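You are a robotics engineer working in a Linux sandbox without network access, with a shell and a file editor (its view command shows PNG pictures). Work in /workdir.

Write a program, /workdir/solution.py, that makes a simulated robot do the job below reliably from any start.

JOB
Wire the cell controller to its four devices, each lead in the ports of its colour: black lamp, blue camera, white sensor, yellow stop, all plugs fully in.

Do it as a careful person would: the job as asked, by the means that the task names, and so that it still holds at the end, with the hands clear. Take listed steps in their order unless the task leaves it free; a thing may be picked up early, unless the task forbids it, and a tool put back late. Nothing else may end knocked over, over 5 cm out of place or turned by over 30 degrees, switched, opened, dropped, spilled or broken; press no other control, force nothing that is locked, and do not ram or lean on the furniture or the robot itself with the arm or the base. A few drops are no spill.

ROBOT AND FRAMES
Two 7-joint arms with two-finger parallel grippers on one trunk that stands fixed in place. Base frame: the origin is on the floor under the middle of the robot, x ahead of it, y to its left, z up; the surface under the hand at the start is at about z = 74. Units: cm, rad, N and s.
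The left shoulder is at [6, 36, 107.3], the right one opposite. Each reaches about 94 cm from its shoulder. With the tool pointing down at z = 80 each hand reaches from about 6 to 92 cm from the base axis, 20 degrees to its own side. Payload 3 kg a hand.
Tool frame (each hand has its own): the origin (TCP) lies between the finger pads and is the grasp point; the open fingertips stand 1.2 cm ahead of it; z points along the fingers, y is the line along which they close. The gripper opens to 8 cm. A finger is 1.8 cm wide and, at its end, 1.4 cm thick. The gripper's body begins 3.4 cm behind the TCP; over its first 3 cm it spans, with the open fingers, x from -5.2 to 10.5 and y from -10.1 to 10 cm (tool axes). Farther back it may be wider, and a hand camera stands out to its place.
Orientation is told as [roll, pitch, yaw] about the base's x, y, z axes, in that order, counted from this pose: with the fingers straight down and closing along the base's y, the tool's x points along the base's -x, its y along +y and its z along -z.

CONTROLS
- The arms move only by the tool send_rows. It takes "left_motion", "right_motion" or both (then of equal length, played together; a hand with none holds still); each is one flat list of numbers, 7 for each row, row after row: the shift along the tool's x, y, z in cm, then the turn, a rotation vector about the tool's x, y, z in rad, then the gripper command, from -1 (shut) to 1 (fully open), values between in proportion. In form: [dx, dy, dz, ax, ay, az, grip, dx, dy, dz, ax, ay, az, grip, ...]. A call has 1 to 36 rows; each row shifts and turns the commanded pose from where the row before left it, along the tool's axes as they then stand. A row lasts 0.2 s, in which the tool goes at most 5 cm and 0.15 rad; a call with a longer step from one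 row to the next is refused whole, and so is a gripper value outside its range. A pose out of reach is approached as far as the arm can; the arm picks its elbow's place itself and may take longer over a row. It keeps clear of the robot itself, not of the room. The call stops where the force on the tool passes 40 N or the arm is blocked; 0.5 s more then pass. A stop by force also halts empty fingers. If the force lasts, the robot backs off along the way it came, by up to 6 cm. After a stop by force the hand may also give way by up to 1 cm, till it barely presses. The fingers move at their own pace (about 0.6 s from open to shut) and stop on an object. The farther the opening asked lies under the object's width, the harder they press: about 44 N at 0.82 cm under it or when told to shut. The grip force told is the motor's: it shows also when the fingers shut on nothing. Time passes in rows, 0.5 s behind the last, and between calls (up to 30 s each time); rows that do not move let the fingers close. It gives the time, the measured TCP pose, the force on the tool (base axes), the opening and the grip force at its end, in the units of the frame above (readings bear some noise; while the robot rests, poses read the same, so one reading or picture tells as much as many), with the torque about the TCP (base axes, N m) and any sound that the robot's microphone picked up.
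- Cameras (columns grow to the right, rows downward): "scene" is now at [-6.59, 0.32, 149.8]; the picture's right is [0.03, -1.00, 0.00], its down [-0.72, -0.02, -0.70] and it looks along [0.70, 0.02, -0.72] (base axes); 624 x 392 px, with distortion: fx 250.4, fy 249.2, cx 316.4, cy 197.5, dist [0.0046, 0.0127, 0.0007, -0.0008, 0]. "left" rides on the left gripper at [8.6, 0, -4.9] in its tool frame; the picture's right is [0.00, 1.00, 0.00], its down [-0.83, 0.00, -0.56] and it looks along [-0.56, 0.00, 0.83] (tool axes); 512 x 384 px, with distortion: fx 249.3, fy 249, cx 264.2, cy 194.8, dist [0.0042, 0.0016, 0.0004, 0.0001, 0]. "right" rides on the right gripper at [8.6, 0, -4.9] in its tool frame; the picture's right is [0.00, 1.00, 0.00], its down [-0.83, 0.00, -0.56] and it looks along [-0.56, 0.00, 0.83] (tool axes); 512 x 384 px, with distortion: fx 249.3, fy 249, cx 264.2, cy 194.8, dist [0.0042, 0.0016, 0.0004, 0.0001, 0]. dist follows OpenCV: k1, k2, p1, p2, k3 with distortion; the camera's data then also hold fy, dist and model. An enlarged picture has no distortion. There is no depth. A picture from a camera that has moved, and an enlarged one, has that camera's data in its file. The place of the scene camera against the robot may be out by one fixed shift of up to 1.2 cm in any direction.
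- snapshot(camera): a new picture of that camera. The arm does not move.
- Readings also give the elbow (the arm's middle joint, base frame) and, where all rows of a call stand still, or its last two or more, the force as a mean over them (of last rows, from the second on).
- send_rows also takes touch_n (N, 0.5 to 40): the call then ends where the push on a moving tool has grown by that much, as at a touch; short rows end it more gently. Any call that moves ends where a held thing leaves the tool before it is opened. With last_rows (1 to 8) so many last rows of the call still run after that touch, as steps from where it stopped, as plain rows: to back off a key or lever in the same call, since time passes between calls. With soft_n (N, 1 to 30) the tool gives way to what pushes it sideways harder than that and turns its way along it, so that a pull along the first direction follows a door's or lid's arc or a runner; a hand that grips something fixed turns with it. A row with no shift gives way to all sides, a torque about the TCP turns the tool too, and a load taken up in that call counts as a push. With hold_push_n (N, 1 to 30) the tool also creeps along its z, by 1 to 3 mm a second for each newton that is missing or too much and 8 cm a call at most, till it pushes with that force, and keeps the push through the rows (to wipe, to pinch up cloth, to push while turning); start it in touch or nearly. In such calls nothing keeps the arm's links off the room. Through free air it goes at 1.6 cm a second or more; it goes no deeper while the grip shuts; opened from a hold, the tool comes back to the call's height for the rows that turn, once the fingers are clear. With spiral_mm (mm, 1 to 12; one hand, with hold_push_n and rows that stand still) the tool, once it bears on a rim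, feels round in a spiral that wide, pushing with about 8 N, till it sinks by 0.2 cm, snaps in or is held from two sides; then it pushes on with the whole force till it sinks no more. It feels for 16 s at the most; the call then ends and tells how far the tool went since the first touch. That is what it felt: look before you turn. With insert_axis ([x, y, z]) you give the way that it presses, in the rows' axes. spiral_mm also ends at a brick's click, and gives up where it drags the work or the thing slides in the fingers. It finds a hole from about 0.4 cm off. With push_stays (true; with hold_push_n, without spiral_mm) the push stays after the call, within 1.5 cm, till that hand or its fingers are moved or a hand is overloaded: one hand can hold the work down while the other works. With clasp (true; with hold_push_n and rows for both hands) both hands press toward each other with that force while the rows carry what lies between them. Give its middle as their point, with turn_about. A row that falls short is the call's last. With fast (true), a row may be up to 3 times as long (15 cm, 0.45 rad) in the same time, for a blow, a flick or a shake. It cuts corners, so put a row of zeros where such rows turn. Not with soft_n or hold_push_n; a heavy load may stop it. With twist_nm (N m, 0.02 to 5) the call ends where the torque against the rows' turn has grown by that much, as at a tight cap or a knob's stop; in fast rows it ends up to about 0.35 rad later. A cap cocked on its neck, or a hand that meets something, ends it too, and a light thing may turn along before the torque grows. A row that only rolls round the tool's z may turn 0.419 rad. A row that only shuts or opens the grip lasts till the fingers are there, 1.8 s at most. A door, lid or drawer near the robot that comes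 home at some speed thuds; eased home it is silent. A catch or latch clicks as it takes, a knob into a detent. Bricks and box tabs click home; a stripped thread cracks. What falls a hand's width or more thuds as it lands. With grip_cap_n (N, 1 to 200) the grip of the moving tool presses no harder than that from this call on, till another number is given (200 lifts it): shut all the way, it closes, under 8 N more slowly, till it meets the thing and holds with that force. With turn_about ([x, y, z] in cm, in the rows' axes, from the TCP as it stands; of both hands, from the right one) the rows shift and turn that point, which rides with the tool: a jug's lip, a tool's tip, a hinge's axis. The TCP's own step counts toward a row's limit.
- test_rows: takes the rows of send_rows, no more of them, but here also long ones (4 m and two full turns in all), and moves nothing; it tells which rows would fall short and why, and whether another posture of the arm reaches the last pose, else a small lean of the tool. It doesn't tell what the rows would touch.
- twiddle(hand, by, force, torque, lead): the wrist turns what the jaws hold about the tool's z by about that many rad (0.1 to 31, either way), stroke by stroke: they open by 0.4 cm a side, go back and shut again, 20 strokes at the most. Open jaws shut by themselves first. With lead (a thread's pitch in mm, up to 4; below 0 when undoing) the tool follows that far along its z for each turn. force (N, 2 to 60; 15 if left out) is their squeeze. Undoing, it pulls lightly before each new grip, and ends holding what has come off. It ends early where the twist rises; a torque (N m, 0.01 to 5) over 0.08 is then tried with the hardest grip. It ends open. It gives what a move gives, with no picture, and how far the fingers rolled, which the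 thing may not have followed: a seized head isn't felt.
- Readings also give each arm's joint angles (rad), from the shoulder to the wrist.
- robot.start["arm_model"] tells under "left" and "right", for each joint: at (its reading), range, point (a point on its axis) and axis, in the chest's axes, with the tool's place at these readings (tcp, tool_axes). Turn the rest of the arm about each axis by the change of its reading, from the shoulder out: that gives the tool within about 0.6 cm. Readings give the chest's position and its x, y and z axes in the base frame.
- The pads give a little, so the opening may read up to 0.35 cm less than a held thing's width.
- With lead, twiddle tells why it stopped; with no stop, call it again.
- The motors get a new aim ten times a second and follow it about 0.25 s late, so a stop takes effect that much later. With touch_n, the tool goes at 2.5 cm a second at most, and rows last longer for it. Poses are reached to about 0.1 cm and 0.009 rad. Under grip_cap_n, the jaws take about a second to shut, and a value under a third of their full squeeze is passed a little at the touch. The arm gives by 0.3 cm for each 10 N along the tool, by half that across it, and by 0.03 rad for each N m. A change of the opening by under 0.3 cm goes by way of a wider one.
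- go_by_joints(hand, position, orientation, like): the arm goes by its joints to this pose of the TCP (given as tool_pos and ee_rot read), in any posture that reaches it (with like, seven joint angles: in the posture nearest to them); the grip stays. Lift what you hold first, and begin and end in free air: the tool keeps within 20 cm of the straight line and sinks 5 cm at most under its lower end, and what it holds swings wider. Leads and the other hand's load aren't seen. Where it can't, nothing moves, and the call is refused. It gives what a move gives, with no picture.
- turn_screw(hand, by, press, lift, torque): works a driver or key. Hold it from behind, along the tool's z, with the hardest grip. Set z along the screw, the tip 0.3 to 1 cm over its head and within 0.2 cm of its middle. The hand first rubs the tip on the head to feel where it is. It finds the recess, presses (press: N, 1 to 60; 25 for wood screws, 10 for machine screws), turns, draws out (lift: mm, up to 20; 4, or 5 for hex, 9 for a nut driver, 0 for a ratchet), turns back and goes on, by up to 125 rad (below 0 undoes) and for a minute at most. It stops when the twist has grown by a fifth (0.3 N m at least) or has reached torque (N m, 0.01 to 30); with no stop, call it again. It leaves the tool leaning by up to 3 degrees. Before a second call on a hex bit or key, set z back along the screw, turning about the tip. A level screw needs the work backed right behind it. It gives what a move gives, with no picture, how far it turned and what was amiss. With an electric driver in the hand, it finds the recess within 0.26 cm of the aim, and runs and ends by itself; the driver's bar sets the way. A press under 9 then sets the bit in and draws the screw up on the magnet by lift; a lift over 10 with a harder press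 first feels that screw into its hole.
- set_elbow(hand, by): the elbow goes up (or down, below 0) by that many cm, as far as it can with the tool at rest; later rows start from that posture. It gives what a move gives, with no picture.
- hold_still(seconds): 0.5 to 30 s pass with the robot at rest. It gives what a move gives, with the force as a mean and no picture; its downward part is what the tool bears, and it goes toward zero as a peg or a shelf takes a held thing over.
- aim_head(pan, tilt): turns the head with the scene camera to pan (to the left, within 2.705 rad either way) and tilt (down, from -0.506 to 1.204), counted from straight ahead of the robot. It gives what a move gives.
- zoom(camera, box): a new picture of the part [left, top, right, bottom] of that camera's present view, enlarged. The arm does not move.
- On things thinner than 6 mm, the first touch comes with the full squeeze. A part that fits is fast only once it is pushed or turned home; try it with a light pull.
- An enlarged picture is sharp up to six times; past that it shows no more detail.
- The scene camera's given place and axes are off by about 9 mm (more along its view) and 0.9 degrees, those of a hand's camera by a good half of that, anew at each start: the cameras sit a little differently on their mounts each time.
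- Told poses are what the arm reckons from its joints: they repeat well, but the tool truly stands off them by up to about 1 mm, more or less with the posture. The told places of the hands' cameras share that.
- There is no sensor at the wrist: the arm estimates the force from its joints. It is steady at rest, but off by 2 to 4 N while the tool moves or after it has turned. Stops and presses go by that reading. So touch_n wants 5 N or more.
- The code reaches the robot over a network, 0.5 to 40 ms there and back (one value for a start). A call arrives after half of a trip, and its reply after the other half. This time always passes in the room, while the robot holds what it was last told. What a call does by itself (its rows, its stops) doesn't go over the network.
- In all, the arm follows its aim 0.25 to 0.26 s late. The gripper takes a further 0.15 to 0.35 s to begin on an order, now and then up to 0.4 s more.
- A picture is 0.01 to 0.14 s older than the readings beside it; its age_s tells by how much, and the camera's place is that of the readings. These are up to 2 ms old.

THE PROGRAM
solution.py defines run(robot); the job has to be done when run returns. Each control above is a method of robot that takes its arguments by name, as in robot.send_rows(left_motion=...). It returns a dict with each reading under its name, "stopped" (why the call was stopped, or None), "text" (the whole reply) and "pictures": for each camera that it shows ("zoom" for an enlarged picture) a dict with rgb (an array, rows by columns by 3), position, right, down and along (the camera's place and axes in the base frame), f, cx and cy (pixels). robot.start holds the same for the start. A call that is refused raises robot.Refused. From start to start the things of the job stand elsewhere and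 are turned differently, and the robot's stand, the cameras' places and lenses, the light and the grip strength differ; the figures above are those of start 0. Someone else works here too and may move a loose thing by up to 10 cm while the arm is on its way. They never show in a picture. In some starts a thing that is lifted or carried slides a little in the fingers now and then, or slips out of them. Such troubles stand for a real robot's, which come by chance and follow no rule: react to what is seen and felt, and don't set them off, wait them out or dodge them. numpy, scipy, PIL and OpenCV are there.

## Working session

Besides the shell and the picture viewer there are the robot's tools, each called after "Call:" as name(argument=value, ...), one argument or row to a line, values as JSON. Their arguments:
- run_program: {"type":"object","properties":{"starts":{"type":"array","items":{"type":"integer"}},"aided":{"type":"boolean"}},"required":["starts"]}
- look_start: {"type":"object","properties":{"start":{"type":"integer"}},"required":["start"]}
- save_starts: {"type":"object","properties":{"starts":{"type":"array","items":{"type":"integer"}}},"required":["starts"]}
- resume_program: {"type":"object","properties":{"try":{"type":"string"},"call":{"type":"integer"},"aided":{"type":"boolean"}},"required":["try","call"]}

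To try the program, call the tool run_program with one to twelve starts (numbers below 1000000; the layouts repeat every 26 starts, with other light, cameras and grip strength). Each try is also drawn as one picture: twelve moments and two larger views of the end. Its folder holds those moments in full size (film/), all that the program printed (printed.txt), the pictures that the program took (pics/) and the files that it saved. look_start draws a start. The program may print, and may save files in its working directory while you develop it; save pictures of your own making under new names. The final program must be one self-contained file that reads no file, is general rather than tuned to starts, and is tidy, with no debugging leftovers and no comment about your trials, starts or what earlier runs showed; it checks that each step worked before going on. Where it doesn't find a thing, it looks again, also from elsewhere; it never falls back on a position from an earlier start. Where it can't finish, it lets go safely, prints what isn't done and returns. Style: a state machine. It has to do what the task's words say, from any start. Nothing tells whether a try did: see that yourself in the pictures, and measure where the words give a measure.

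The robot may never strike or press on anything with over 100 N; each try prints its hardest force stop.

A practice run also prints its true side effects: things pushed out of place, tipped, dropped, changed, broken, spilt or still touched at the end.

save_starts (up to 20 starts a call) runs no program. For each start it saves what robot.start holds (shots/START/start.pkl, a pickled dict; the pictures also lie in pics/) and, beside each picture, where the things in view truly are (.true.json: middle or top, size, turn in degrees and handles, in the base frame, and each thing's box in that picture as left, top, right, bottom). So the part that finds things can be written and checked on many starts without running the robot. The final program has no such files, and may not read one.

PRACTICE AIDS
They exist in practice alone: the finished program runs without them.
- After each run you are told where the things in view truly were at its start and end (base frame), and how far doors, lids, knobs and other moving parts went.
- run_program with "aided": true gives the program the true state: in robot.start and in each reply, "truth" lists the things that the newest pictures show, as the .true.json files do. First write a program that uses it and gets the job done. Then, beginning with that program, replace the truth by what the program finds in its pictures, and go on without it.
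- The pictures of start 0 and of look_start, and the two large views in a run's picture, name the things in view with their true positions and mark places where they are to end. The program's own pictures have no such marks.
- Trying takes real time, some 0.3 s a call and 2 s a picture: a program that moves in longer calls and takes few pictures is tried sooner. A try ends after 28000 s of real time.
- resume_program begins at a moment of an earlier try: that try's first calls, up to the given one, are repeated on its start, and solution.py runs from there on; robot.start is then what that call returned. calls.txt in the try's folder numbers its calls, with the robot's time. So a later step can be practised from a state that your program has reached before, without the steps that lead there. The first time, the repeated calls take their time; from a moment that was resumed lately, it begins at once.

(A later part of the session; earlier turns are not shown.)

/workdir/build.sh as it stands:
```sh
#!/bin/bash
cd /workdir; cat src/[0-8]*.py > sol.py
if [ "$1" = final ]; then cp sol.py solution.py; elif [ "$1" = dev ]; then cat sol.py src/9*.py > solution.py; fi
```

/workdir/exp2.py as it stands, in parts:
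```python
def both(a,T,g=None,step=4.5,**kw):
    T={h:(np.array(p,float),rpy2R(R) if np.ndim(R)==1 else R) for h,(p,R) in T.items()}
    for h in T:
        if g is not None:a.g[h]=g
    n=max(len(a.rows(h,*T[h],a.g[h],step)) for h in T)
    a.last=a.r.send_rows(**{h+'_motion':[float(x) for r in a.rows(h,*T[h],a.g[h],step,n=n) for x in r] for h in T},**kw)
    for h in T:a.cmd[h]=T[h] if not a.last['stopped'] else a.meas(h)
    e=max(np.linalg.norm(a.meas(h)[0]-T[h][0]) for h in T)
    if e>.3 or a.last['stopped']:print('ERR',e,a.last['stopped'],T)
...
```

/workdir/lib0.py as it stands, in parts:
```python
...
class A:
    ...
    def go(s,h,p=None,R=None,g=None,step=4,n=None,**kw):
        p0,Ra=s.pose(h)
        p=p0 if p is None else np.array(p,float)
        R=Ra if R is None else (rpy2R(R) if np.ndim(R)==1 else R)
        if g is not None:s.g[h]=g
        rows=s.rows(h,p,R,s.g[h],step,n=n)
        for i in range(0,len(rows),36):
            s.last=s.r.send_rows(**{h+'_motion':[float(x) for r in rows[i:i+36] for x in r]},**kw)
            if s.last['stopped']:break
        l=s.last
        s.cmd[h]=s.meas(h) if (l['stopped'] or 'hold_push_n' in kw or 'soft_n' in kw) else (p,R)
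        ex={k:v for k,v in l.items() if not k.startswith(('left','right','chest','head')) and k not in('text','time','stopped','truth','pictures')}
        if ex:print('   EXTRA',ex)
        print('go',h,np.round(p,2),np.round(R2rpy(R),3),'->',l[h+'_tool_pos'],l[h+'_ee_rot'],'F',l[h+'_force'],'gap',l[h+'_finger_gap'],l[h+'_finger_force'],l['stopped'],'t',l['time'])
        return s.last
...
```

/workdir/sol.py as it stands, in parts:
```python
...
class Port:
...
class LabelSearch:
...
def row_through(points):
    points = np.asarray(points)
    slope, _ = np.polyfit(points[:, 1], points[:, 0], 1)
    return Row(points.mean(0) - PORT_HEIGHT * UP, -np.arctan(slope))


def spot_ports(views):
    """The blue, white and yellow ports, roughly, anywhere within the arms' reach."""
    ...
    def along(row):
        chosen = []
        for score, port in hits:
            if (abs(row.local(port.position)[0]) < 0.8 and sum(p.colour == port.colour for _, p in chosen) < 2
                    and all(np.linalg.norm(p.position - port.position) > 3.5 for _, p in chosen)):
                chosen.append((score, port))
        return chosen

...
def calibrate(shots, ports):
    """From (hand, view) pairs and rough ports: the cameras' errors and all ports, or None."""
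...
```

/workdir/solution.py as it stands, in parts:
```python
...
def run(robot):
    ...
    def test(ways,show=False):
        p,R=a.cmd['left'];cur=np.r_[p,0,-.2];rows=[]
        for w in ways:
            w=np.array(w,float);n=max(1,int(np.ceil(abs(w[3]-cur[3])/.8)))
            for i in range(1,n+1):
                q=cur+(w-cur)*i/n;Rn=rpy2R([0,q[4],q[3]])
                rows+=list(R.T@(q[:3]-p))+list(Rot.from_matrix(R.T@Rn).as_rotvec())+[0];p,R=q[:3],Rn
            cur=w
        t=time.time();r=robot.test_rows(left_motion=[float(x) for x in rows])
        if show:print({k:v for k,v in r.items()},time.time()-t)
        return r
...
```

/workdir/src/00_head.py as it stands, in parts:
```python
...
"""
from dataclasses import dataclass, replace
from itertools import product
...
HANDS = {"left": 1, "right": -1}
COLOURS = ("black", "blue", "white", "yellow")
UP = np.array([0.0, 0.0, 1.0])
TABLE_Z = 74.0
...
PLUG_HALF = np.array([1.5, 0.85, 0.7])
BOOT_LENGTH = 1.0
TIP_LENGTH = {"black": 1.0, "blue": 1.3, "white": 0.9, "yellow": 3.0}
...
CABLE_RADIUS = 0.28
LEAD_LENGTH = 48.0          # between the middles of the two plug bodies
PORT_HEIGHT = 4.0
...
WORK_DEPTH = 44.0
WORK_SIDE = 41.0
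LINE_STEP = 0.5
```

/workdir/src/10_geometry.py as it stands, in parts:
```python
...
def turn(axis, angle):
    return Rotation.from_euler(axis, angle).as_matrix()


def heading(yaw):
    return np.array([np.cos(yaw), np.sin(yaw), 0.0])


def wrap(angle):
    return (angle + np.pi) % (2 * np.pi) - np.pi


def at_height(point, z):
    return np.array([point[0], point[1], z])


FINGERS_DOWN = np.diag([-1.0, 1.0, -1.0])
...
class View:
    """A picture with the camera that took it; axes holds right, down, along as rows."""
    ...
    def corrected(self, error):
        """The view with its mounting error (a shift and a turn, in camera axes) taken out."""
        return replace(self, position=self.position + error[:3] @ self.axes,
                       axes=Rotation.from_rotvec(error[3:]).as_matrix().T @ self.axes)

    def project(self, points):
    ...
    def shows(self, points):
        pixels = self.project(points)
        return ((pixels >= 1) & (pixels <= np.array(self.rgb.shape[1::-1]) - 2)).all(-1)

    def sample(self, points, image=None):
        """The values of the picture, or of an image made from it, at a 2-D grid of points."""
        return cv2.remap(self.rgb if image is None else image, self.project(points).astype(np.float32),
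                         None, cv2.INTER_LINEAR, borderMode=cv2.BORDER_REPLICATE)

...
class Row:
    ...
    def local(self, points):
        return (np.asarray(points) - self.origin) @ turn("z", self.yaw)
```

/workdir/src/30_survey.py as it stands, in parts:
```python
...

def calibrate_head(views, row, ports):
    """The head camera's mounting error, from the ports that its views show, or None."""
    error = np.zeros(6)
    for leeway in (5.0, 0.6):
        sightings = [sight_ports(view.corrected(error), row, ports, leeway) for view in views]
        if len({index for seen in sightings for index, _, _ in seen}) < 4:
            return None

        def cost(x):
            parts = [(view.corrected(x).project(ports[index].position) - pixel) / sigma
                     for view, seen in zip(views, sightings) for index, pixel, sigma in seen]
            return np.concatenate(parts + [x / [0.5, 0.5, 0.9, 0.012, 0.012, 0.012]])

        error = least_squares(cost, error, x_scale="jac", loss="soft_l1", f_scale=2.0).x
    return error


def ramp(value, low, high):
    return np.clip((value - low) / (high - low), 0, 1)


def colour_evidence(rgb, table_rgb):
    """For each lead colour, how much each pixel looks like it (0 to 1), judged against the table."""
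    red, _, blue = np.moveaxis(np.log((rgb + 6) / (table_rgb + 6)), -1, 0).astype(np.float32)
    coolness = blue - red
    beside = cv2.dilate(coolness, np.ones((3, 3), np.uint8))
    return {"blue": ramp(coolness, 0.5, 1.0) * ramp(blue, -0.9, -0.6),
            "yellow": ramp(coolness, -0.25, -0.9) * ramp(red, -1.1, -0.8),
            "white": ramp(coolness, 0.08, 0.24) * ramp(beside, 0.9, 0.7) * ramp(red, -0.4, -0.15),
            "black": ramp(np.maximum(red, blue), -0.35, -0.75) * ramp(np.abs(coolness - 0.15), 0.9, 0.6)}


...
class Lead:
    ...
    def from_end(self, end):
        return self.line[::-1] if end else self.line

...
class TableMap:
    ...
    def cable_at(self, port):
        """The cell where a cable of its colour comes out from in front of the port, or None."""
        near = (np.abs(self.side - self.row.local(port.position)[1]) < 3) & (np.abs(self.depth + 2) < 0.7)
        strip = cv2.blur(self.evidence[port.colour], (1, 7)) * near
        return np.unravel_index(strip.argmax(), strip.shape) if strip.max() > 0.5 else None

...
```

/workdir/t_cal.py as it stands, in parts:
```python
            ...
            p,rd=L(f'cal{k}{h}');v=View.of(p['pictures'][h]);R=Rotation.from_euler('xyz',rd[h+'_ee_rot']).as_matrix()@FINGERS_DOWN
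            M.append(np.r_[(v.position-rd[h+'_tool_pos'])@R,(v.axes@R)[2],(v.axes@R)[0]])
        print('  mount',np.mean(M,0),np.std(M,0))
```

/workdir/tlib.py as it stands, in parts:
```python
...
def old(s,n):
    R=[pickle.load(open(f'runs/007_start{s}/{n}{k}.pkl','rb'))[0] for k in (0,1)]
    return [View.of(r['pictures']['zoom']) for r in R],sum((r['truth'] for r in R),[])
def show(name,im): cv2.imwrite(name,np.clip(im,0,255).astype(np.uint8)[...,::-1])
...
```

View /workdir/v/a.png

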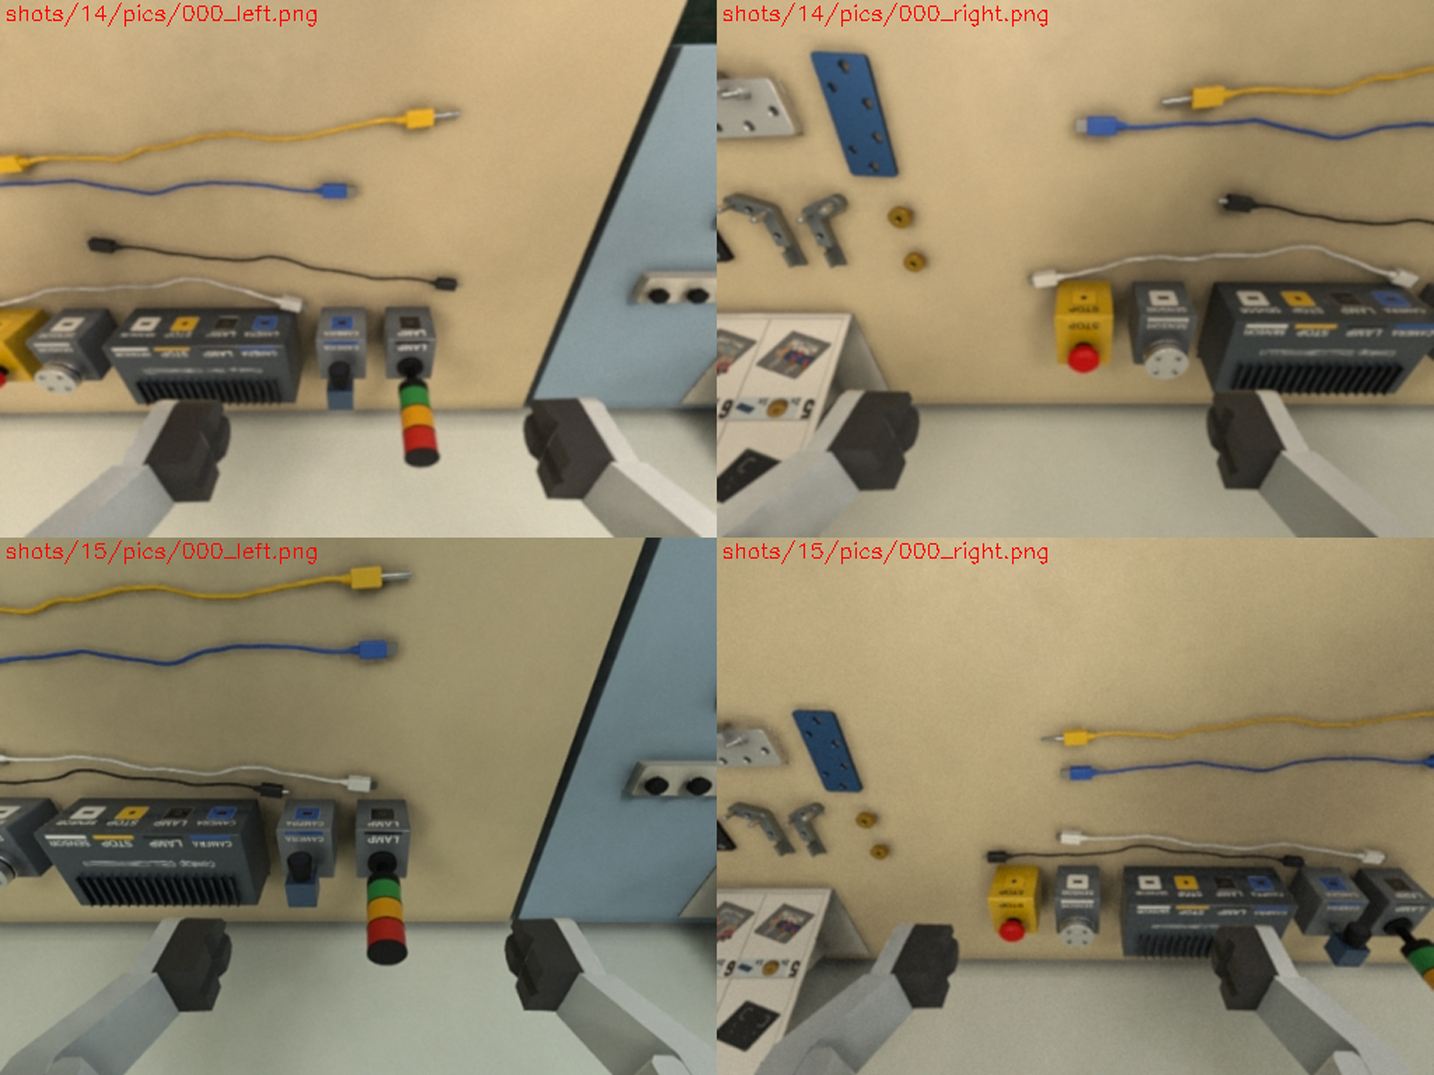

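```bash
cd /workdir && cat >> src/00_head.py <<'E'
LOOP_DEPTH = 21.0           # a plugged-in lead hangs out this far
LANE_WIDTH = 6.5

# The hands.
GRIP_PITCH = -0.42          # leaning back keeps the hand off the devices
GRIP_OFFSET = np.array([-0.6, 0.0, 0.9])    # from the plug's middle, in its axes
OPENING = 3.0
FINGER_HALF_WIDTH = 0.9
FINGER_THICKNESS = 1.4
FINGER_TIP = 1.2
HOVER = 8.0
E
cat >> src/10_geometry.py <<'E'


@dataclass
class Pose:
    """The place of a plug or a hand. With no angles a plug points ahead, and fingers point down."""
    position: np.ndarray
    yaw: float = 0.0
    pitch: float = 0.0
    roll: float = 0.0

    @classmethod
    def of(cls, numbers):
        return cls(np.array(numbers[:3], float), *numbers[3:])

    @property
    def numbers(self):
        return np.array([*self.position, self.yaw, self.pitch, self.roll])

    @property
    def frame(self):
        return Rotation.from_euler("ZXY", (self.yaw, self.roll, self.pitch)).as_matrix()

    @property
    def tool_axes(self):
        return self.frame @ FINGERS_DOWN

    def points(self, local):
        return self.position + np.asarray(local) @ self.frame.T

    def shifted(self, shift):
        return replace(self, position=self.position + shift)
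E
cat > src/40_plugs.py <<'E'


# ---------------------------------------------------------------- plugs

def plug_outline_parts():
    """Corner points of the plug's convex parts: its body, with the edges broken, and its boot."""
    signs = np.array(list(product((-1, 1), repeat=3)))
    body = np.concatenate([signs * (PLUG_HALF - 0.09 * (1 - axis)) for axis in np.eye(3)])
    around = np.linspace(0, 2 * np.pi, 12, endpoint=False)
    boot = np.array([(x, radius * np.cos(a), radius * np.sin(a)) for a in around
                     for x, radius in ((-PLUG_HALF[0], 0.55), (-PLUG_HALF[0] - BOOT_LENGTH, 0.35))])
    return body, boot


PLUG_PARTS = plug_outline_parts()


def plug_mask(view, plug):
    mask = np.zeros(view.rgb.shape[:2], np.uint8)
    for part in PLUG_PARTS:
        hull = cv2.convexHull(np.round(16 * view.project(plug.points(part))).astype(np.int32))
        cv2.fillConvexPoly(mask, hull, 1, shift=4)
    return mask


def fit_plug(view, colour, guess):
    """The pose of a plug that lies near the guess, from its outline, or None if it isn't there."""
    around = guess.position + np.stack(np.meshgrid(np.arange(-4, 4, 0.2), np.arange(-4, 4, 0.2), [-0.7]), -1)[:, :, 0]
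    table = np.median(view.sample(around)[view.shows(around)], axis=0)
    evidence = colour_evidence(cv2.GaussianBlur(view.rgb, (0, 0), 1.0), table, shade=0.35)[colour] - 0.5
    area = max(int(plug_mask(view, guess).sum()), 1)

    def cost(change):
        mask = plug_mask(view, Pose.of(guess.numbers + change))
        return 0.02 * np.abs(change[[2, 4, 5]]) @ [1, 2, 2] - cv2.mean(evidence, mask)[0] * cv2.countNonZero(mask) / area

    def improved(change, free, step):
        chosen = np.eye(6)[free]
        simplex = step * np.vstack([np.zeros(len(free)), np.eye(len(free))])
        return change + minimize(lambda x: cost(change + x @ chosen), simplex[0], method="Nelder-Mead",
                                 options={"initial_simplex": simplex, "xatol": 0.004, "fatol": 1e-4, "maxfev": 400}).x @ chosen

    shifts = np.arange(-1.5, 1.6, 0.5)
    change = min((np.array([x, y, 0, 0, 0, 0.0]) for x, y in product(shifts, shifts)), key=cost)
    change = improved(improved(change, [0, 1, 3], 0.3), list(range(6)), 0.1)
    plug = Pose.of(guess.numbers + change)
    return plug if cv2.mean(evidence, plug_mask(view, plug))[0] > 0.2 else None
E
cat > src/50_arms.py <<'E'


# ---------------------------------------------------------------- arms

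class Setback(Exception):
    """A step did not go as it should."""


def between(start, end, count):
    return [Pose.of(numbers) for numbers in np.linspace(start.numbers, end.numbers, count + 1)[1:]]


def row_count(start, end, step, swing):
    change = end.numbers - start.numbers
    return int(np.ceil(max(np.linalg.norm(change[:3]) / step, np.abs(change[3:]).sum() / swing, 1)))


def rows_along(poses, opening):
    """The flat list of numbers that takes a hand from the first pose through the others."""
    rows = []
    for start, end in zip(poses, poses[1:]):
        rows += [*((end.position - start.position) @ start.tool_axes),
                 *Rotation.from_matrix(start.tool_axes.T @ end.tool_axes).as_rotvec(), opening / 4 - 1]
    return [float(number) for number in rows]


class Arms:
    """The robot's controls in terms of poses. Rows count from the aim, so that is kept track of."""

    def __init__(self, robot):
        self.robot, self.readings = robot, robot.start
        self.aim = {hand: Pose(np.zeros(3)) for hand in HANDS}
        self.aim = {hand: self.pose(hand) for hand in HANDS}
        self.opening = {hand: 8.0 for hand in HANDS}
        self.sounds = []
        self.errors = {camera: np.zeros(6) for camera in (*HANDS, "scene")}
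        self.first_views = {camera: View.of(robot.start["pictures"].get(camera)
                                            or robot.snapshot(camera=camera)["pictures"][camera])
                            for camera in self.errors}
        self.first_poses = dict(self.aim)

    def pose(self, hand):
        yaw, roll, pitch = Rotation.from_euler("xyz", self.readings[f"{hand}_ee_rot"]).as_euler("ZXY")
        near = self.aim[hand].yaw
        return Pose(np.array(self.readings[f"{hand}_tool_pos"], float), near + wrap(yaw - near), pitch, roll)

    def gap(self, hand):
        return self.readings[f"{hand}_finger_gap"]

    def play(self, paths, **options):
        """Takes the hands through their poses, one a row; tells whether they got to the end."""
        for first in range(0, len(next(iter(paths.values()))), 36):
            parts = {hand: path[first:first + 36] for hand, path in paths.items()}
            self.readings = self.robot.send_rows(**{f"{hand}_motion": rows_along([self.aim[hand]] + part, self.opening[hand])
                                                    for hand, part in parts.items()}, **options)
            self.sounds += re.findall("snap|click|pop", str(self.readings.get("heard")))
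            self.aim.update({hand: part[-1] for hand, part in parts.items()})
            if self.readings["stopped"] or "hold_push_n" in options or not all(map(self.arrived, paths)):
                self.aim.update({hand: self.pose(hand) for hand in paths})
                return False
        return True

    def arrived(self, hand):
        miss = np.abs(self.pose(hand).numbers - self.aim[hand].numbers)
        return miss[:3].max() < 0.8 and miss[3:].max() < 0.06

    def path(self, hand, poses, step=4.0, swing=0.14):
        poses = [self.aim[hand], *poses]
        return [pose for start, end in zip(poses, poses[1:]) for pose in between(start, end, row_count(start, end, step, swing))]

    def try_move(self, hand, *poses, step=4.0, **options):
        return self.play({hand: self.path(hand, poses, step)}, **options)

    def move(self, hand, *poses, step=4.0, **options):
        if not self.try_move(hand, *poses, step=step, **options):
            raise Setback(self.readings["stopped"] or f"the {hand} hand fell short")

    def move_both(self, poses):
        count = max(len(self.path(hand, [pose])) for hand, pose in poses.items())
        if not self.play({hand: between(self.aim[hand], pose, count) + [pose] * 2 for hand, pose in poses.items()}):
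            raise Setback(self.readings["stopped"] or "the hands fell short")

    def set_opening(self, hand, opening):
        self.opening[hand] = opening
        self.play({hand: [self.aim[hand]]})

    def reaches(self, hand, *poses):
        rows = rows_along([self.aim[hand]] + self.path(hand, poses, 30.0, 0.8), OPENING)
        try:
            return "fall short" not in self.robot.test_rows(**{f"{hand}_motion": rows})["text"]
        except self.robot.Refused:
            return False

    def mount(self, hand):
        """The place and axes of a hand's camera in the hand's frame."""
        view, pose = self.first_views[hand], self.first_poses[hand]
        return (view.position - pose.position) @ pose.frame, view.axes @ pose.frame

    def snapshot(self, camera):
        return View.of(self.robot.snapshot(camera=camera)["pictures"][camera]).corrected(self.errors[camera])

    def zoom(self, camera, points):
        """An enlarged view of as much of the points' surroundings as the camera has in sight."""
        view = self.first_views[camera]
        if camera in HANDS:
            (place, axes), pose = self.mount(camera), self.pose(camera)
            view = replace(view, position=pose.points(place), axes=axes @ pose.frame.T)
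        size = np.array(view.rgb.shape[1::-1])
        pixels = view.corrected(self.errors[camera]).project(points).reshape(-1, 2)
        half = size / 2 * min((np.ptp(pixels, axis=0) / size).max(), 1)
        middle = np.clip((pixels.min(0) + pixels.max(0)) / 2, half, size - half)
        reply = self.robot.zoom(camera=camera, box=[float(edge) for edge in (*(middle - half), *(middle + half))])
        return View.of(reply["pictures"]["zoom"]).corrected(self.errors[camera])
E
sed -i 's/^from dataclasses/import re\nfrom collections import Counter\nfrom dataclasses/' src/00_head.py
python3 - <<'E'
p='/workdir/src/30_survey.py';s=open(p).read()
s=s.replace("def colour_evidence(rgb, table_rgb):","def colour_evidence(rgb, table_rgb, shade=0.0):").replace("ramp(red, -0.4, -0.15)","ramp(red + shade, -0.4, -0.15)")
open(p,'w').write(s)
E
cat > src/60_plan.py <<'E'


# ---------------------------------------------------------------- planning

# Corners of a hand in its own frame (ahead, left, up): body, the box on it, camera and fingertips.
HAND_CORNERS = np.array([(x, side * y, z) for side in (-1, 1) for x, y, z in (
    (2.1, 10.2, 3.4), (-2.1, 10.2, 3.4), (5.2, 3.0, 4.5), (-9.5, 2.2, 4.9), (-11.1, 2.2, 7.0), (0.9, 2.9, -1.2))])


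def hold_on(plug, offset=GRIP_OFFSET):
    """The hand's pose that grips a plug."""
    return replace(plug, position=plug.points(offset), pitch=plug.pitch + GRIP_PITCH)


def over_table(pose, gap):
    """The pose raised or lowered until the fingertips are that far above the table."""
    drop = FINGER_TIP * np.cos(pose.pitch) + FINGER_HALF_WIDTH * abs(np.sin(pose.pitch))
    return replace(pose, position=at_height(pose.position, TABLE_Z + gap + drop))


def patch(pose, along, across):
    """A grid of points on the table under a pose, spanning those two ranges of its axes."""
    grid = product(np.arange(along[0], along[1] + 0.2, 0.4), np.arange(across[0], across[1] + 0.2, 0.4), [0.0])
    return Pose(pose.position, pose.yaw).points(list(grid))


@dataclass
class Hold:
    """A way to take a lead: by the plug at one end, or by the cable some way from that plug."""
    lead: Lead
    end: int
    distance: float
    pose: Pose           # of the plug or the piece of cable
    shallow: bool = False

    @property
    def hand_pose(self):
        if self.distance:
            return over_table(self.pose, 0.05)
        return over_table(hold_on(self.pose), 0.62 if self.shallow else 0.12)


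@dataclass
class Step:
    """What to do next: the state that does it, the hand, and where the hand takes hold and goes."""
    state: str
    hand: str
    hold: Hold
    poses: list
    port: Port = None

    @property
    def name(self):
        return self.state, self.hold.lead.colour


class Planner:
    """Works out the steps worth taking from how the leads lie, the best first."""

    def __init__(self, row, ports, leads, tries):
        self.row, self.ports, self.leads, self.tries = row, ports, leads, tries
        outlines = {lead.colour: self.outline(lead) for lead in leads}
        nowhere = [np.full((1, 2), 1e3)]
        self.others = {colour: cKDTree(np.concatenate(nowhere + [o for c, o in outlines.items() if c != colour]))
                       for colour in outlines}

    @staticmethod
    def outline(lead):
        parts = [lead.line]
        for end in lead.loose_ends:
            plug = Pose(lead.from_end(end)[0], lead.yaws(end)[0])
            parts += [patch(plug, (-1.2, 1.2), (-0.6, 0.6)), patch(plug, (1.2, 1.2 + TIP_LENGTH[lead.colour]), (0, 0))]
        return np.concatenate(parts)[:, :2]

    def room(self, lead, points):
        """How far the nearest other lead is from these points."""
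        return self.others[lead.colour].query(points[..., :2])[0].min(-1) - CABLE_RADIUS

    def depths(self, lead):
        return self.row.local(lead.line)[:, 0]

    def device_gap(self, pose):
        """How far a hand stays from the devices and from the plugs that are in them."""
        depth, side, _ = self.row.local(pose.points(HAND_CORNERS)).T
        beside = [port for port in self.ports
                  if port.filled and side.min() - 2 < self.row.local(port.position)[1] < side.max() + 2]
        return min(-depth.max(), -depth[:4].max() - 7 if beside else np.inf)

    def steps(self):
        loose = [lead for lead in self.leads if lead.loose_ends]
        for lead in loose:
            if len(lead.loose_ends) == 1:
                yield from self.plug_in(lead)
                yield from self.bring_round(lead)
        waiting = sorted((lead for lead in loose if len(lead.loose_ends) == 2), key=lambda lead: self.depths(lead).max())
        lanes = [-LOOP_DEPTH - 4 - LANE_WIDTH * (k - 1) for k in reversed(range(len(waiting)))]
        settled = [self.tries["carry", lead.colour] >= 6 for lead in waiting]
        if all(done or self.depths(lead).max() < -LOOP_DEPTH + 1 for lead, done in zip(waiting[:-1], settled)):
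            waiting, lanes = waiting[-1:], lanes[-1:]
        while len(waiting) > 1 and (settled.pop(0) or self.depths(waiting[0]).max() < lanes[0] + 2.8):
            waiting, lanes = waiting[1:], lanes[1:]
        colours = {lead.colour for lead in waiting}
        for lead in sorted(waiting, key=lambda lead: (len(lead.under & colours), self.depths(lead).mean())):
            if len(waiting) == 1 and all(self.plug_hold(lead, end) for end in lead.loose_ends):
                yield from self.plug_in(lead)
            yield from self.lay_out(lead, lanes[0])

    def plug_hold(self, lead, end, shallow=False):
        plug = Pose(at_height(lead.from_end(end)[0], TABLE_Z + PLUG_HALF[2]), wrap(lead.yaws(end)[0]))
        hold, width = Hold(lead, end, 0.0, plug, shallow), OPENING / 2 + FINGER_THICKNESS
        free = shallow or self.room(lead, patch(plug, (-2.0, 0.4), (-width, width))) > 0
        return hold if free and self.device_gap(hold.hand_pose) > 0.7 else None

    def holds(self, lead, end):
        """The ways to take that end of the lead, the best first."""
        holds, width = [self.plug_hold(lead, end)], OPENING / 2 + FINGER_THICKNESS
        for index, (point, yaw) in enumerate(zip(lead.from_end(end), lead.yaws(end))):
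            hold = Hold(lead, end, index * LINE_STEP, Pose(point, wrap(yaw)))
            if (4 <= hold.distance <= 18 and self.device_gap(hold.hand_pose) > 0.7
                    and self.room(lead, patch(hold.pose, (-1.2, 1.2), (-width, width))) > 0):
                holds.append(hold)
                break
        return filter(None, holds + [self.plug_hold(lead, end, shallow=True)])

    def free_ports(self, lead):
        return [port for port in self.ports if port.colour == lead.colour and not port.filled]

    def turn_to(self, lead, end, port):
        """How far the plug must turn to face the port so that its cable hangs in a plain loop."""
        yaws, other = lead.yaws(end), lead.ports[1 - end]
        if other is None:
            return wrap(self.row.yaw - yaws[0])
        bend = yaws[0] - yaws[-1] + wrap(yaws[-1] - self.row.yaw - np.pi)
        return np.pi * np.sign(other.position[1] - port.position[1]) - bend

    def plug_in(self, lead):
        """Outer plug first, into the device; then the inner one, into the controller."""
        outward = np.sign(sum(self.row.local(port.position)[1] for port in self.ports if port.colour == lead.colour))
        ports = sorted(self.free_ports(lead), key=lambda port: -outward * port.position[1])
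        ends = sorted(lead.loose_ends, key=lambda end: -outward * lead.from_end(end)[0, 1])
        for end, port in zip(ends, ports):
            hold = self.plug_hold(lead, end)
            if hold:
                hold.pose.yaw = self.row.yaw - self.turn_to(lead, end, port)
                home = hold_on(Pose(port.position - PLUG_HALF[0] * heading(self.row.yaw), self.row.yaw))
                for hand in sorted(HANDS, key=lambda hand: -outward * HANDS[hand]):
                    yield Step("plug_in", hand, hold, [home.shifted(4 * UP - 9 * heading(self.row.yaw)), home], port)

    def carry(self, hold, plug, turn_by):
        """Steps that take a hold to where it lies when the plug has that pose."""
        if turn_by is None:
            turn_by = wrap(plug.yaw - hold.pose.yaw)
        for hand in sorted(HANDS, key=lambda hand: -HANDS[hand] * (hold.pose.position[1] + plug.position[1])):
            for yaw in sorted({hold.pose.yaw, wrap(hold.pose.yaw + 1.2 * HANDS[hand]) - 1.2 * HANDS[hand]}, key=abs):
                start = replace(hold, pose=replace(hold.pose, yaw=yaw))
                goal = replace(hold, pose=Pose(plug.position - hold.distance * heading(plug.yaw), yaw + turn_by))
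                yield Step("carry", hand, start, [goal.hand_pose])

    def lay_out(self, lead, lane):
        """Steps that bring the lead nearer to lying stretched along the lane at that depth."""
        places = [self.row.local(lead.from_end(end)[0]) for end in (0, 1)]
        astray = [end for end in (0, 1) if abs(places[end][0] - lane) > 2.5 or not self.plug_hold(lead, end)]
        ends = sorted(astray, key=lambda end: -places[end][0]) or sorted((0, 1), key=lambda end: abs(places[end][1]))
        for end in ends:
            way = np.sign(places[end][1] - places[1 - end][1]) or 1.0
            if len(astray) == 2:
                side = np.clip(way * places[end][1], LEAD_LENGTH / 2 - 4, LEAD_LENGTH / 2 + 10)
            else:
                side = min(way * places[1 - end][1] + LEAD_LENGTH + 1.5, WORK_SIDE - 4)
            for hold in self.holds(lead, end):
                yield from self.carry(hold, Pose(self.row.point(lane, way * side, 0.0), self.row.yaw + way * np.pi / 2), None)
        for end in reversed(ends):
            yield from self.rake(lead, end)

    def bring_round(self, lead):
        """Steps that lay the last plug of a lead in the open, partly turned toward its port."""
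        (end,), (port,) = lead.loose_ends, self.free_ports(lead)
        anchor = lead.ports[1 - end].position - 8 * heading(self.row.yaw)
        way = np.sign(port.position[1] - anchor[1])
        depth, side = np.meshgrid(np.arange(-36.0, -17.0), np.arange(-WORK_SIDE + 4, WORK_SIDE - 4))
        spots = self.row.point(depth.ravel(), side.ravel(), 0.0)
        wish = self.row.point(-20.0, self.row.local(anchor)[1] + way * 30, 0.0)
        cost = (np.linalg.norm(spots - wish, axis=1) + 10 * np.maximum(5 - self.room(lead, spots[:, None]), 0)
                + 100 * np.maximum(np.linalg.norm(spots - anchor, axis=1) - (LEAD_LENGTH - 11), 0))
        plug = Pose(spots[cost.argmin()], self.row.yaw + way * 1.2)
        for hold in self.holds(lead, end):
            whole_turn = None if hold.distance else self.turn_to(lead, end, port) + way * 1.2
            yield from self.carry(hold, plug, whole_turn)
            if whole_turn:
                yield from self.carry(hold, plug, whole_turn / 2)
        yield from self.rake(lead, end)

    def rake(self, lead, end):
        """Steps that set the shut fingers down behind the cable and draw it away from the devices."""
        options, back = [], -heading(self.row.yaw)
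        for index, (point, yaw) in list(enumerate(zip(lead.from_end(end), lead.yaws(end))))[8:-12:2]:
            slope = min(abs(np.tan(yaw - self.row.yaw + np.pi / 2)), 2.0)
            for behind in (1.5, 1.0, 0.6):
                start = over_table(Pose(point - (behind + FINGER_THICKNESS * slope) * back, self.row.yaw, -0.55), 0.06)
                stroke = max(16 + self.row.local(start.position)[0], 4)
                if self.device_gap(start) > 0.3:
                    crowded = self.room(lead, patch(start, (-0.6, 0.6), (-1.4, 1.4))) < 0.1
                    sweeps = self.room(lead, patch(start, (-stroke - 2, 0), (-1.4, 1.4))) < 0.1
                    cost = index * LINE_STEP + 12 * slope - 15 * behind + 30 * crowded + 20 * sweeps
                    finish = over_table(Pose(start.position + stroke * back, self.row.yaw, -0.35), 0.06)
                    options.append((cost, Hold(lead, end, index * LINE_STEP, start), finish))
        for _, hold, finish in sorted(options, key=lambda option: option[0])[:1]:
            for hand in sorted(HANDS, key=lambda hand: -HANDS[hand] * hold.pose.position[1]):
                yield Step("rake", hand, hold, [finish])
E
cat > src/70_job.py <<'E'


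# ---------------------------------------------------------------- the job

PARKED = {hand: Pose(np.array([50.0, 44.0 * side, 104.0]), pitch=-0.2) for hand, side in HANDS.items()}

# Where a hand's camera looks at the ports from: depth, side, height, and the hand's yaw, pitch, roll.
CALIBRATION_VIEWS = ((-16, 0, 23, 0, 0.05, 0), (-18, -11, 15, 0.6, -0.4, 0.25), (-19, 0, 11, 0, -0.55, 0),
                     (-18, 11, 15, -0.6, -0.4, -0.25), (-28, 0, 17, 0, -0.45, 0))
MOST_STEPS = 70


class Job:
    """The state machine: each state is a method that does its work and returns the next state."""

    def __init__(self, robot):
        self.robot, self.arms = robot, Arms(robot)
        self.ports, self.row, self.leads, self.step = [], None, [], None
        self.tries = Counter()

    def run(self):
        state = self.find_ports
        while state:
            try:
                state = state()
            except (Setback, self.robot.Refused) as trouble:
                print(f"{state.__name__}: {trouble}")
                self.tries["setback"] += 1
                state = self.let_go if self.tries["setback"] < MOST_STEPS else self.report

    def find_ports(self):
        self.ports = spot_ports([self.arms.first_views[hand] for hand in HANDS])
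        for ahead, side in ((55, 18), (42, 25)):
            if len(self.ports) < 6:
                self.arms.move_both({hand: Pose(np.array([ahead, side * way, TABLE_Z + 22]), pitch=-0.1)
                                     for hand, way in HANDS.items()})
                self.ports = spot_ports([self.arms.snapshot(hand) for hand in HANDS])
        return self.calibrate_hands if len(self.ports) == 6 else self.report

    def calibrate_hands(self):
        self.tries["calibration"] += 1
        row, shots = row_through([port.position for port in self.ports]), []
        spread = 13 + 3 * self.tries["calibration"]
        for depth, side, height, *angles in CALIBRATION_VIEWS:
            cameras = {hand: Pose(row.point(depth, 5 + side + spread * way, height), *angles) for hand, way in HANDS.items()}
            self.arms.move_both({hand: replace(pose, position=pose.points(-self.arms.mount(hand)[0]))
                                 for hand, pose in cameras.items()})
            shots += [(hand, self.arms.snapshot(hand)) for hand in HANDS]
        result = calibrate(shots, self.ports)
        self.arms.move_both(PARKED)
        if result is None:
            return self.calibrate_hands if self.tries["calibration"] < 3 else self.report
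        errors, self.ports = result
        self.arms.errors.update(errors)
        self.row = row_through([port.position for port in self.ports])
        return self.calibrate_head

    def calibrate_head(self):
        views = [self.arms.zoom("scene", self.row.point(0.0, np.array(sides), PORT_HEIGHT)) for sides in ((-42, 6), (-6, 42))]
        error = head_camera_error(views, self.row, self.ports)
        if error is not None:
            self.arms.errors["scene"] = error
        return self.survey

    def head_views(self):
        self.park()
        return [self.arms.zoom("scene", self.row.point(*np.meshgrid((-WORK_DEPTH - 3, 2), (-2 * way, (WORK_SIDE + 3) * way)), 0.0))
                for way in HANDS.values()]

    def hand_views(self):
        views = []
        for depth in (-12, -33):
            cameras = {hand: Pose(self.row.point(depth - 12, 23 * way, 42), pitch=0.1) for hand, way in HANDS.items()}
            self.arms.move_both({hand: replace(pose, position=pose.points(-self.arms.mount(hand)[0]))
                                 for hand, pose in cameras.items()})
            views += [self.arms.zoom(hand, self.row.point(depth - 3, np.array([-2, 48]) * way, 0.0)) for hand, way in HANDS.items()]
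        self.park()
        return views

    def survey(self):
        """Finds the leads, with the hands' cameras if the head's doesn't show them all."""
        found = {}
        for look in (self.head_views, self.hand_views)[0 if self.arms.errors["scene"].any() else 1:]:
            table = TableMap(look(), self.row)
            for colour in COLOURS:
                filled = [port for port in self.ports if port.colour == colour and port.filled]
                found[colour] = found.get(colour) or table.lead(colour, [port for port in filled if table.cable_at(port)])
            if all(found.values()):
                break
        self.leads = [lead for lead in found.values() if lead]
        for lead, port in product(self.leads, self.ports):
            if port.colour == lead.colour:
                port.filled = any(port is other for other in lead.ports)
        return self.choose_step

    def choose_step(self):
        if self.tries["step"] < MOST_STEPS:
            for step in Planner(self.row, self.ports, self.leads, self.tries).steps():
                start = step.hold.hand_pose
                if self.arms.reaches(step.hand, start.shifted(HOVER * UP), start, start.shifted(HOVER * UP), *step.poses):
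                    self.step = step
                    self.tries.update(["step", step.name])
                    return self.rake if step.state == "rake" else self.take_hold
        return self.report

    def rake(self):
        hand, start, (finish,) = self.step.hand, self.step.hold.pose, self.step.poses
        self.arms.opening[hand] = 0.1
        self.arms.move(hand, start.shifted(HOVER * UP - 3 * heading(self.row.yaw)))
        self.arms.move(hand, start.shifted(2.5 * UP), start, step=1.0, touch_n=15)
        self.arms.move(hand, finish, finish.shifted(HOVER * UP + heading(self.row.yaw)), step=1.5)
        return self.survey

    def take_hold(self):
        hand, hold = self.step.hand, self.step.hold
        self.arms.opening[hand] = OPENING
        self.arms.move(hand, hold.hand_pose.shifted(HOVER * UP), hold.hand_pose.shifted(HOVER * UP))
        if not hold.distance:
            view = self.arms.zoom(hand, hold.pose.points([(0, -5, 0), (0, 5, 0)]))
            plug = fit_plug(view, hold.lead.colour, hold.pose)
            if plug is None:
                raise Setback(f"the {hold.lead.colour} plug isn't where it was seen")
            hold.pose = Pose(plug.position, plug.yaw)
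        self.arms.move(hand, hold.hand_pose.shifted(3 * UP))
        self.arms.move(hand, hold.hand_pose, step=0.5, touch_n=15)
        self.arms.set_opening(hand, 0.0)
        low, high = (0.2, 0.7) if hold.distance else (1.15, 1.8)
        if not low < self.arms.gap(hand) < high:
            raise Setback(f"the fingers shut to {self.arms.gap(hand)} cm")
        return getattr(self, self.step.state)

    def carry(self):
        hand, (goal,) = self.step.hand, self.step.poses
        self.arms.move(hand, self.arms.aim[hand].shifted(HOVER * UP - 2 * heading(self.arms.aim[hand].yaw)),
                       goal.shifted(HOVER * UP - 2 * heading(goal.yaw)), goal.shifted(2 * UP), step=2.5)
        self.arms.try_move(hand, goal.shifted(0.1 * UP), step=0.5, touch_n=10)
        return self.let_go

    def plug_in(self):
        hand, port, (way_in, home) = self.step.hand, self.step.port, self.step.poses
        ahead = heading(self.row.yaw)
        before = home.shifted(-(TIP_LENGTH[port.colour] + 0.8) * ahead)
        self.arms.move(hand, self.arms.aim[hand].shifted(HOVER * UP - 2 * heading(self.arms.aim[hand].yaw)),
                       way_in, before.shifted(-ahead), step=2.5)
        self.arms.move(hand, before)
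        self.arms.zoom(hand, self.arms.aim[hand].points([(-1, -3, -0.5), (-1, 3, -0.5)]))
        self.arms.sounds.clear()
        self.arms.try_move(hand, home.shifted(0.7 * ahead), step=0.25, touch_n=20)
        short = (home.position - self.arms.pose(hand).position) @ ahead
        if "snap" not in self.arms.sounds:
            self.arms.move(hand, before, way_in, over_table(way_in.shifted(-8 * ahead), 0.3), step=2.0)
            raise Setback(f"the {port.colour} plug stopped {short:.1f} cm short")
        port.filled = True
        return self.let_go

    def let_go(self):
        for hand in HANDS:
            pose = self.arms.aim[hand]
            if pose.position[2] < TABLE_Z + 2 * HOVER:
                self.arms.set_opening(hand, OPENING)
                self.arms.move(hand, pose.shifted(HOVER * pose.frame[:, 2]), step=2.0)
        return self.survey if self.row else self.report

    def park(self):
        away = {hand: pose for hand, pose in PARKED.items() if not np.allclose(self.arms.aim[hand].numbers, pose.numbers)}
        if away:
            self.arms.move_both(away)

    def report(self):
        missing = [port.colour for port in self.ports if not port.filled]
        if self.row is None:
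            print("Not done: the ports were not found, so no lead is plugged in.")
        elif missing:
            print(f"Not done: these plugs are not in their ports: {', '.join(missing)}.")
        else:
            print("All eight plugs are in.")


def run(robot):
    Job(robot).run()
E
sed -i 's/def calibrate_head(views/def head_camera_error(views/' src/30_survey.py
cat > src/90_debug.py <<'E'


# ======== development only
import pickle, time
np.set_printoptions(precision=2, suppress=True, linewidth=200)
class Spy:
    def __init__(s, robot):
        s._r = robot; s.start = robot.start; s.Refused = robot.Refused; s.truth = robot.start.get('truth'); s.n = 0; s.t = 0
    def __getattr__(s, name):
        f = getattr(s._r, name)
        def g(**k):
            r = f(**k); s.n += 1
            if r.get('pictures'): s.truth = r.get('truth')
            s.t = r.get('time', s.t)
            if name == 'test_rows' and 'short' in r['text']: LOG('     no reach', r['text'][:90])
            if name == 'send_rows' and (r.get('stopped') or r.get('heard') or 'hold_push_n' in k):
                h = 'left' if 'left_motion' in k else 'right'
                ex = {a: v for a, v in r.items() if not a.startswith(('left_', 'right_', 'chest', 'head')) and a not in ('text', 'time', 'stopped', 'truth', 'pictures')}
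                LOG('     #%d' % s.n, str(r.get('stopped'))[:110], ex, r[h + '_tool_pos'], r[h + '_force'])
            return r
        return g
_log = open('log.txt', 'w')
def LOG(*a):
    _log.write(' '.join(map(str, a)) + '\n'); _log.flush()
_print = print
def print(*a): LOG('!!', *a); _print(*[str(x)[:100] for x in a])
def true_plug(colour, near):
    c = [t for t in (SPY.truth or []) if t['name'] == colour + ' plug']
    if not c: return None
    t = min(c, key=lambda t: np.linalg.norm(t['centre'] - near))
    return t
def small(v): return dict(v.__dict__, rgb=v.rgb.astype(np.uint8))
def dump(name, **k): pickle.dump(dict(k, truth=SPY.truth), open('%03d_%s.pkl' % (SPY.n, name), 'wb'))
COL = {'black': (255, 0, 255), 'blue': (0, 255, 255), 'white': (255, 0, 0), 'yellow': (0, 160, 0)}
_TM = TableMap
class TableMap(_TM):
    def __init__(s, views, row):
        super().__init__(views, row); global LASTMAP; LASTMAP = s
        dump('map', views=[small(v) for v in views], row=(row.origin, row.yaw), ports=[p.__dict__ for p in JOB.ports])
def draw_map(job, step):
    m = LASTMAP; im = np.ascontiguousarray(np.clip(m.rgb[::-1, ::-1], 0, 255).astype(np.uint8))
    def P(p):
        d, s, _ = m.row.local(p); return (int(round((m.side.max() - s) / m.PIXEL)), int(round((m.depth.max() - d) / m.PIXEL)))
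    for l in job.leads:
        for p in l.line[::4]: cv2.circle(im, P(p), 0, COL[l.colour], 1)
    if step:
        a, b = step.hold.pose.position, step.poses[-1].position
        cv2.circle(im, P(a), 9, (255, 0, 0), 1); cv2.arrowedLine(im, P(a), P(b), (255, 0, 0), 1, tipLength=.06)
    cv2.putText(im, '#%d %s' % (SPY.n, '%s %s %s %.0f' % (*step.name, step.hand, step.hold.distance) if step else 'end'), (3, im.shape[0] - 5), 0, .5, (160, 0, 0), 1)
    cv2.imwrite('map%03d.png' % SPY.n, im[..., ::-1])
_fit = fit_plug
def fit_plug(view, colour, guess):
    t = time.process_time(); p = _fit(view, colour, guess)
    dump('hover', view=small(view), colour=colour, guess=guess.numbers, fit=p and p.numbers)
    tr = true_plug(colour, guess.position); e = ''
    if tr and p:
        y = np.radians(tr['yaw'] + 90); e = 'err %s' % np.r_[(p.position - tr['centre'] + heading(y) * (TIP_LENGTH[colour] - 1) / 2) @ turn('z', y), wrap(p.yaw - y)]
    LOG('     fit', p and p.numbers, 'moved', p and (p.numbers - guess.numbers)[[0, 1, 3]], e, '%.1fs' % (time.process_time() - t))
    return p
_zoom = Arms.zoom
def zoom(s, camera, points):
    v = _zoom(s, camera, points)
    if camera in HANDS and s.opening[camera] == 0:
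        c = JOB.step.hold.lead.colour; h = s.pose(camera); tr = true_plug(c, h.position)
        dump('held', view=small(v), colour=c, hand=camera, pose=h.numbers, port=JOB.step.port and JOB.step.port.position)
        if tr:
            f = replace(h, pitch=h.pitch - GRIP_PITCH)
            LOG('     held true off', (tr['centre'] - h.position) @ f.frame + GRIP_OFFSET - [(TIP_LENGTH[c] - 1) / 2, 0, 0], tr['yaw'], tr['tilt'], tr.get('foot_top_z'), 'gap', s.gap(camera))
    return v
Arms.zoom = zoom
def wrapstate(name):
    f = getattr(Job, name)
    def g(s):
        r = f(s)
        if name == 'choose_step':
            st = s.step if r.__name__ in ('rake', 'take_hold') else None
            draw_map(s, st)
            if st: LOG('#%d t=%.0f' % (SPY.n, SPY.t), *st.name, st.hand, 'd=%.1f' % st.hold.distance, 'shallow' * st.hold.shallow, st.hold.pose.numbers[[0, 1, 3]], '->', st.poses[-1].numbers[[0, 1, 3]], {l.colour: l.under for l in s.leads if l.under and l.loose_ends}, '' if len(s.leads) == 4 else 'ONLY %s' % [l.colour for l in s.leads])
        if name == 'calibrate_head':
            LOG('errors', s.arms.errors); LOG('ports', np.array(sorted([p.position for p in s.ports], key=lambda p: p[1])).T)
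        if name == 'survey':
            pickle.dump(dict(errors=s.arms.errors, ports=[p.__dict__ for p in s.ports], n=SPY.n), open('%03d_state.pkl' % SPY.n, 'wb'))
        return r
    g.__name__ = name; setattr(Job, name, g)
for n in ('choose_step', 'calibrate_head', 'survey'): wrapstate(n)
RESUME = None
def run(robot):
    global SPY, JOB
    SPY = Spy(robot); JOB = Job(SPY)
    if RESUME:
        JOB.arms.errors = {k: np.array(v) for k, v in RESUME['errors'].items()}
        JOB.ports = [Port(**dict(p, position=np.array(p['position']))) for p in RESUME['ports']]
        JOB.row = row_through([p.position for p in JOB.ports]); JOB.find_ports = JOB.let_go
    JOB.run()
    _print('steps', JOB.tries['step'], 'setbacks', JOB.tries['setback'])
E
./build.sh dev; python3 -c "import sol"
```

```text
(no output)
```

Call:
run_program(
  starts=[0,2],
  aided=true,
)

```text
start 0: the program ran to its end; ended at 1278 s after 908 calls; force stops 8, the hardest at 40 N; side effects: none; picture: runs/009_start0/film.png
truly, at the start (base frame, cm): yellow lead middle [52.5, 7.5, 74.3]; yellow plug middle [58.3, 31.8, 74.7], turned -14.0 degrees; yellow plug middle [46.3, -16.7, 74.7], turned 166.0 degrees; blue lead middle [57.7, -14.3, 74.3]; blue plug middle [56.5, 9.8, 74.7], turned 3.0 degrees; blue plug middle [59.3, -38.4, 74.7], turned -177.0 degrees; black lead middle [65.3, 5.3, 74.3]; black plug middle [65.1, 29.3, 74.7], turned 0.0 degrees; black plug middle [65.1, -18.6, 74.7], turned 180.0 degrees; white lead middle [72.6, 1.4, 74.3]; white plug middle [73.6, 25.4, 74.7], turned -2.0 degrees; white plug middle [72.1, -22.5, 74.7], turned 178.0 degrees; thumb nut middle [67.5, -56.5, 74.7], turned 90.0 degrees; palm cover middle [57.0, -57.9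, 74.4], turned -2.0 degrees; thumb nut middle [73.7, -56.5, 74.7], turned 90.0 degrees
truly, at the end (base frame, cm): yellow lead middle [39.6, 3.4, 74.3]; yellow plug middle [39.1, 28.4, 74.7], turned 2.0 degrees; yellow plug middle [38.9, -21.6, 74.7], turned 178.0 degrees; blue lead middle [54.4, -7.9, 74.3]; blue plug middle [58.1, 15.1, 74.7], turned 12.0 degrees; blue plug middle [42.6, -28.5, 74.7], turned 140.0 degrees; black lead middle [64.4, 11.3, 76.2]; black plug middle [75.5, 25.0, 78.0], turned -90.0 degrees; black plug middle [75.3, -1.9, 77.9], turned -91.0 degrees; white lead middle [63.3, -19.6, 75.9]; white plug middle [75.5, -13.7, 78.0], turned -90.0 degrees; white plug middle [75.5, -25.0, 78.0], turned -90.0 degrees; palm cover middle [57.0, -57.9, 74.4], turned -2.0 degrees; thumb nut middle [67.5, -56.5, 74.7], turned 90.0 degrees; gripper palm middle [55.7, -70.0, 76.0], turned -87.0 degrees; thumb nut middle [73.7, -56.5, 74.7], turned 90.0 degrees
plug_in: the blue plug stopped 0.7 cm short
carry: the left hand fell short
carry: the left hand fell short
carry: the left hand fell short
take_hold: the fingers shut to 0.73 cm
take_hold: the fingers shut to 1.34 cm
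take_hold: the fingers shut to 0.97 cm
take_hold: the fingers shut to 2.31 cm
take_hold: the fingers shut to 2.36 cm
Not done: these plugs are not in their ports: yellow, yellow, blue, blue.
steps 70 setbacks 9

start 2: the program ran to its end; ended at 1276 s after 885 calls; force stops 2, the hardest at 40 N; side effects: none; picture: runs/009_start2/film.png
truly, at the start (base frame, cm): yellow lead middle [51.6, 2.5, 74.3]; yellow plug middle [52.6, 27.5, 74.7], turned -3.0 degrees; yellow plug middle [50.2, -22.5, 74.7], turned 177.0 degrees; blue lead middle [67.5, 9.1, 74.4]; blue plug middle [73.6, 32.4, 74.7], turned -6.0 degrees; blue plug middle [60.9, -14.1, 74.7], turned 166.0 degrees; black lead middle [68.0, -12.5, 74.4]; black plug middle [72.4, 10.8, 74.7], turned -3.0 degrees; black plug middle [62.3, -35.8, 74.7], turned 168.0 degrees; white lead middle [69.6, 3.4, 74.3]; white plug middle [66.9, 26.9, 74.7], turned 0.0 degrees; white plug middle [72.3, -20.3, 74.7], turned -174.0 degrees
truly, at the end (base frame, cm): yellow lead middle [38.8, 0.2, 74.3]; yellow plug middle [39.2, 25.2, 74.7], turned 0.0 degrees; yellow plug middle [39.0, -24.7, 74.7], turned -180.0 degrees; blue lead middle [54.3, -2.9, 74.4]; blue plug middle [58.0, 20.2, 74.7], turned 8.0 degrees; blue plug middle [42.3, -23.1, 74.7], turned 139.0 degrees; black lead middle [64.4, 16.4, 75.7]; black plug middle [75.5, 30.0, 78.0], turned -90.0 degrees; black plug middle [75.2, 3.0, 77.9], turned -91.0 degrees; white lead middle [63.3, -14.7, 75.9]; white plug middle [75.4, -8.7, 78.1], turned -90.0 degrees; white plug middle [75.4, -20.0, 78.0], turned -90.0 degrees; palm cover middle [57.0, -52.9, 74.4], turned -2.0 degrees; thumb nut middle [67.5, -51.5, 74.7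], turned 90.0 degrees; gripper palm middle [55.7, -65.0, 76.0], turned -87.0 degrees; thumb nut middle [73.7, -51.5, 74.7], turned 90.0 degrees
carry: the right hand fell short
plug_in: the white plug stopped 0.0 cm short
plug_in: the white plug stopped 0.6 cm short
plug_in: the black plug stopped 1.2 cm short
take_hold: stopped in row 6 (left hand): the force on the tool passed its limit at 40 N (the reading
plug_in: the blue plug stopped -0.4 cm short
take_hold: the fingers shut to 1.39 cm
take_hold: the fingers shut to 0.0 cm
Not done: these plugs are not in their ports: yellow, yellow, blue, blue.
steps 70 setbacks 8
```

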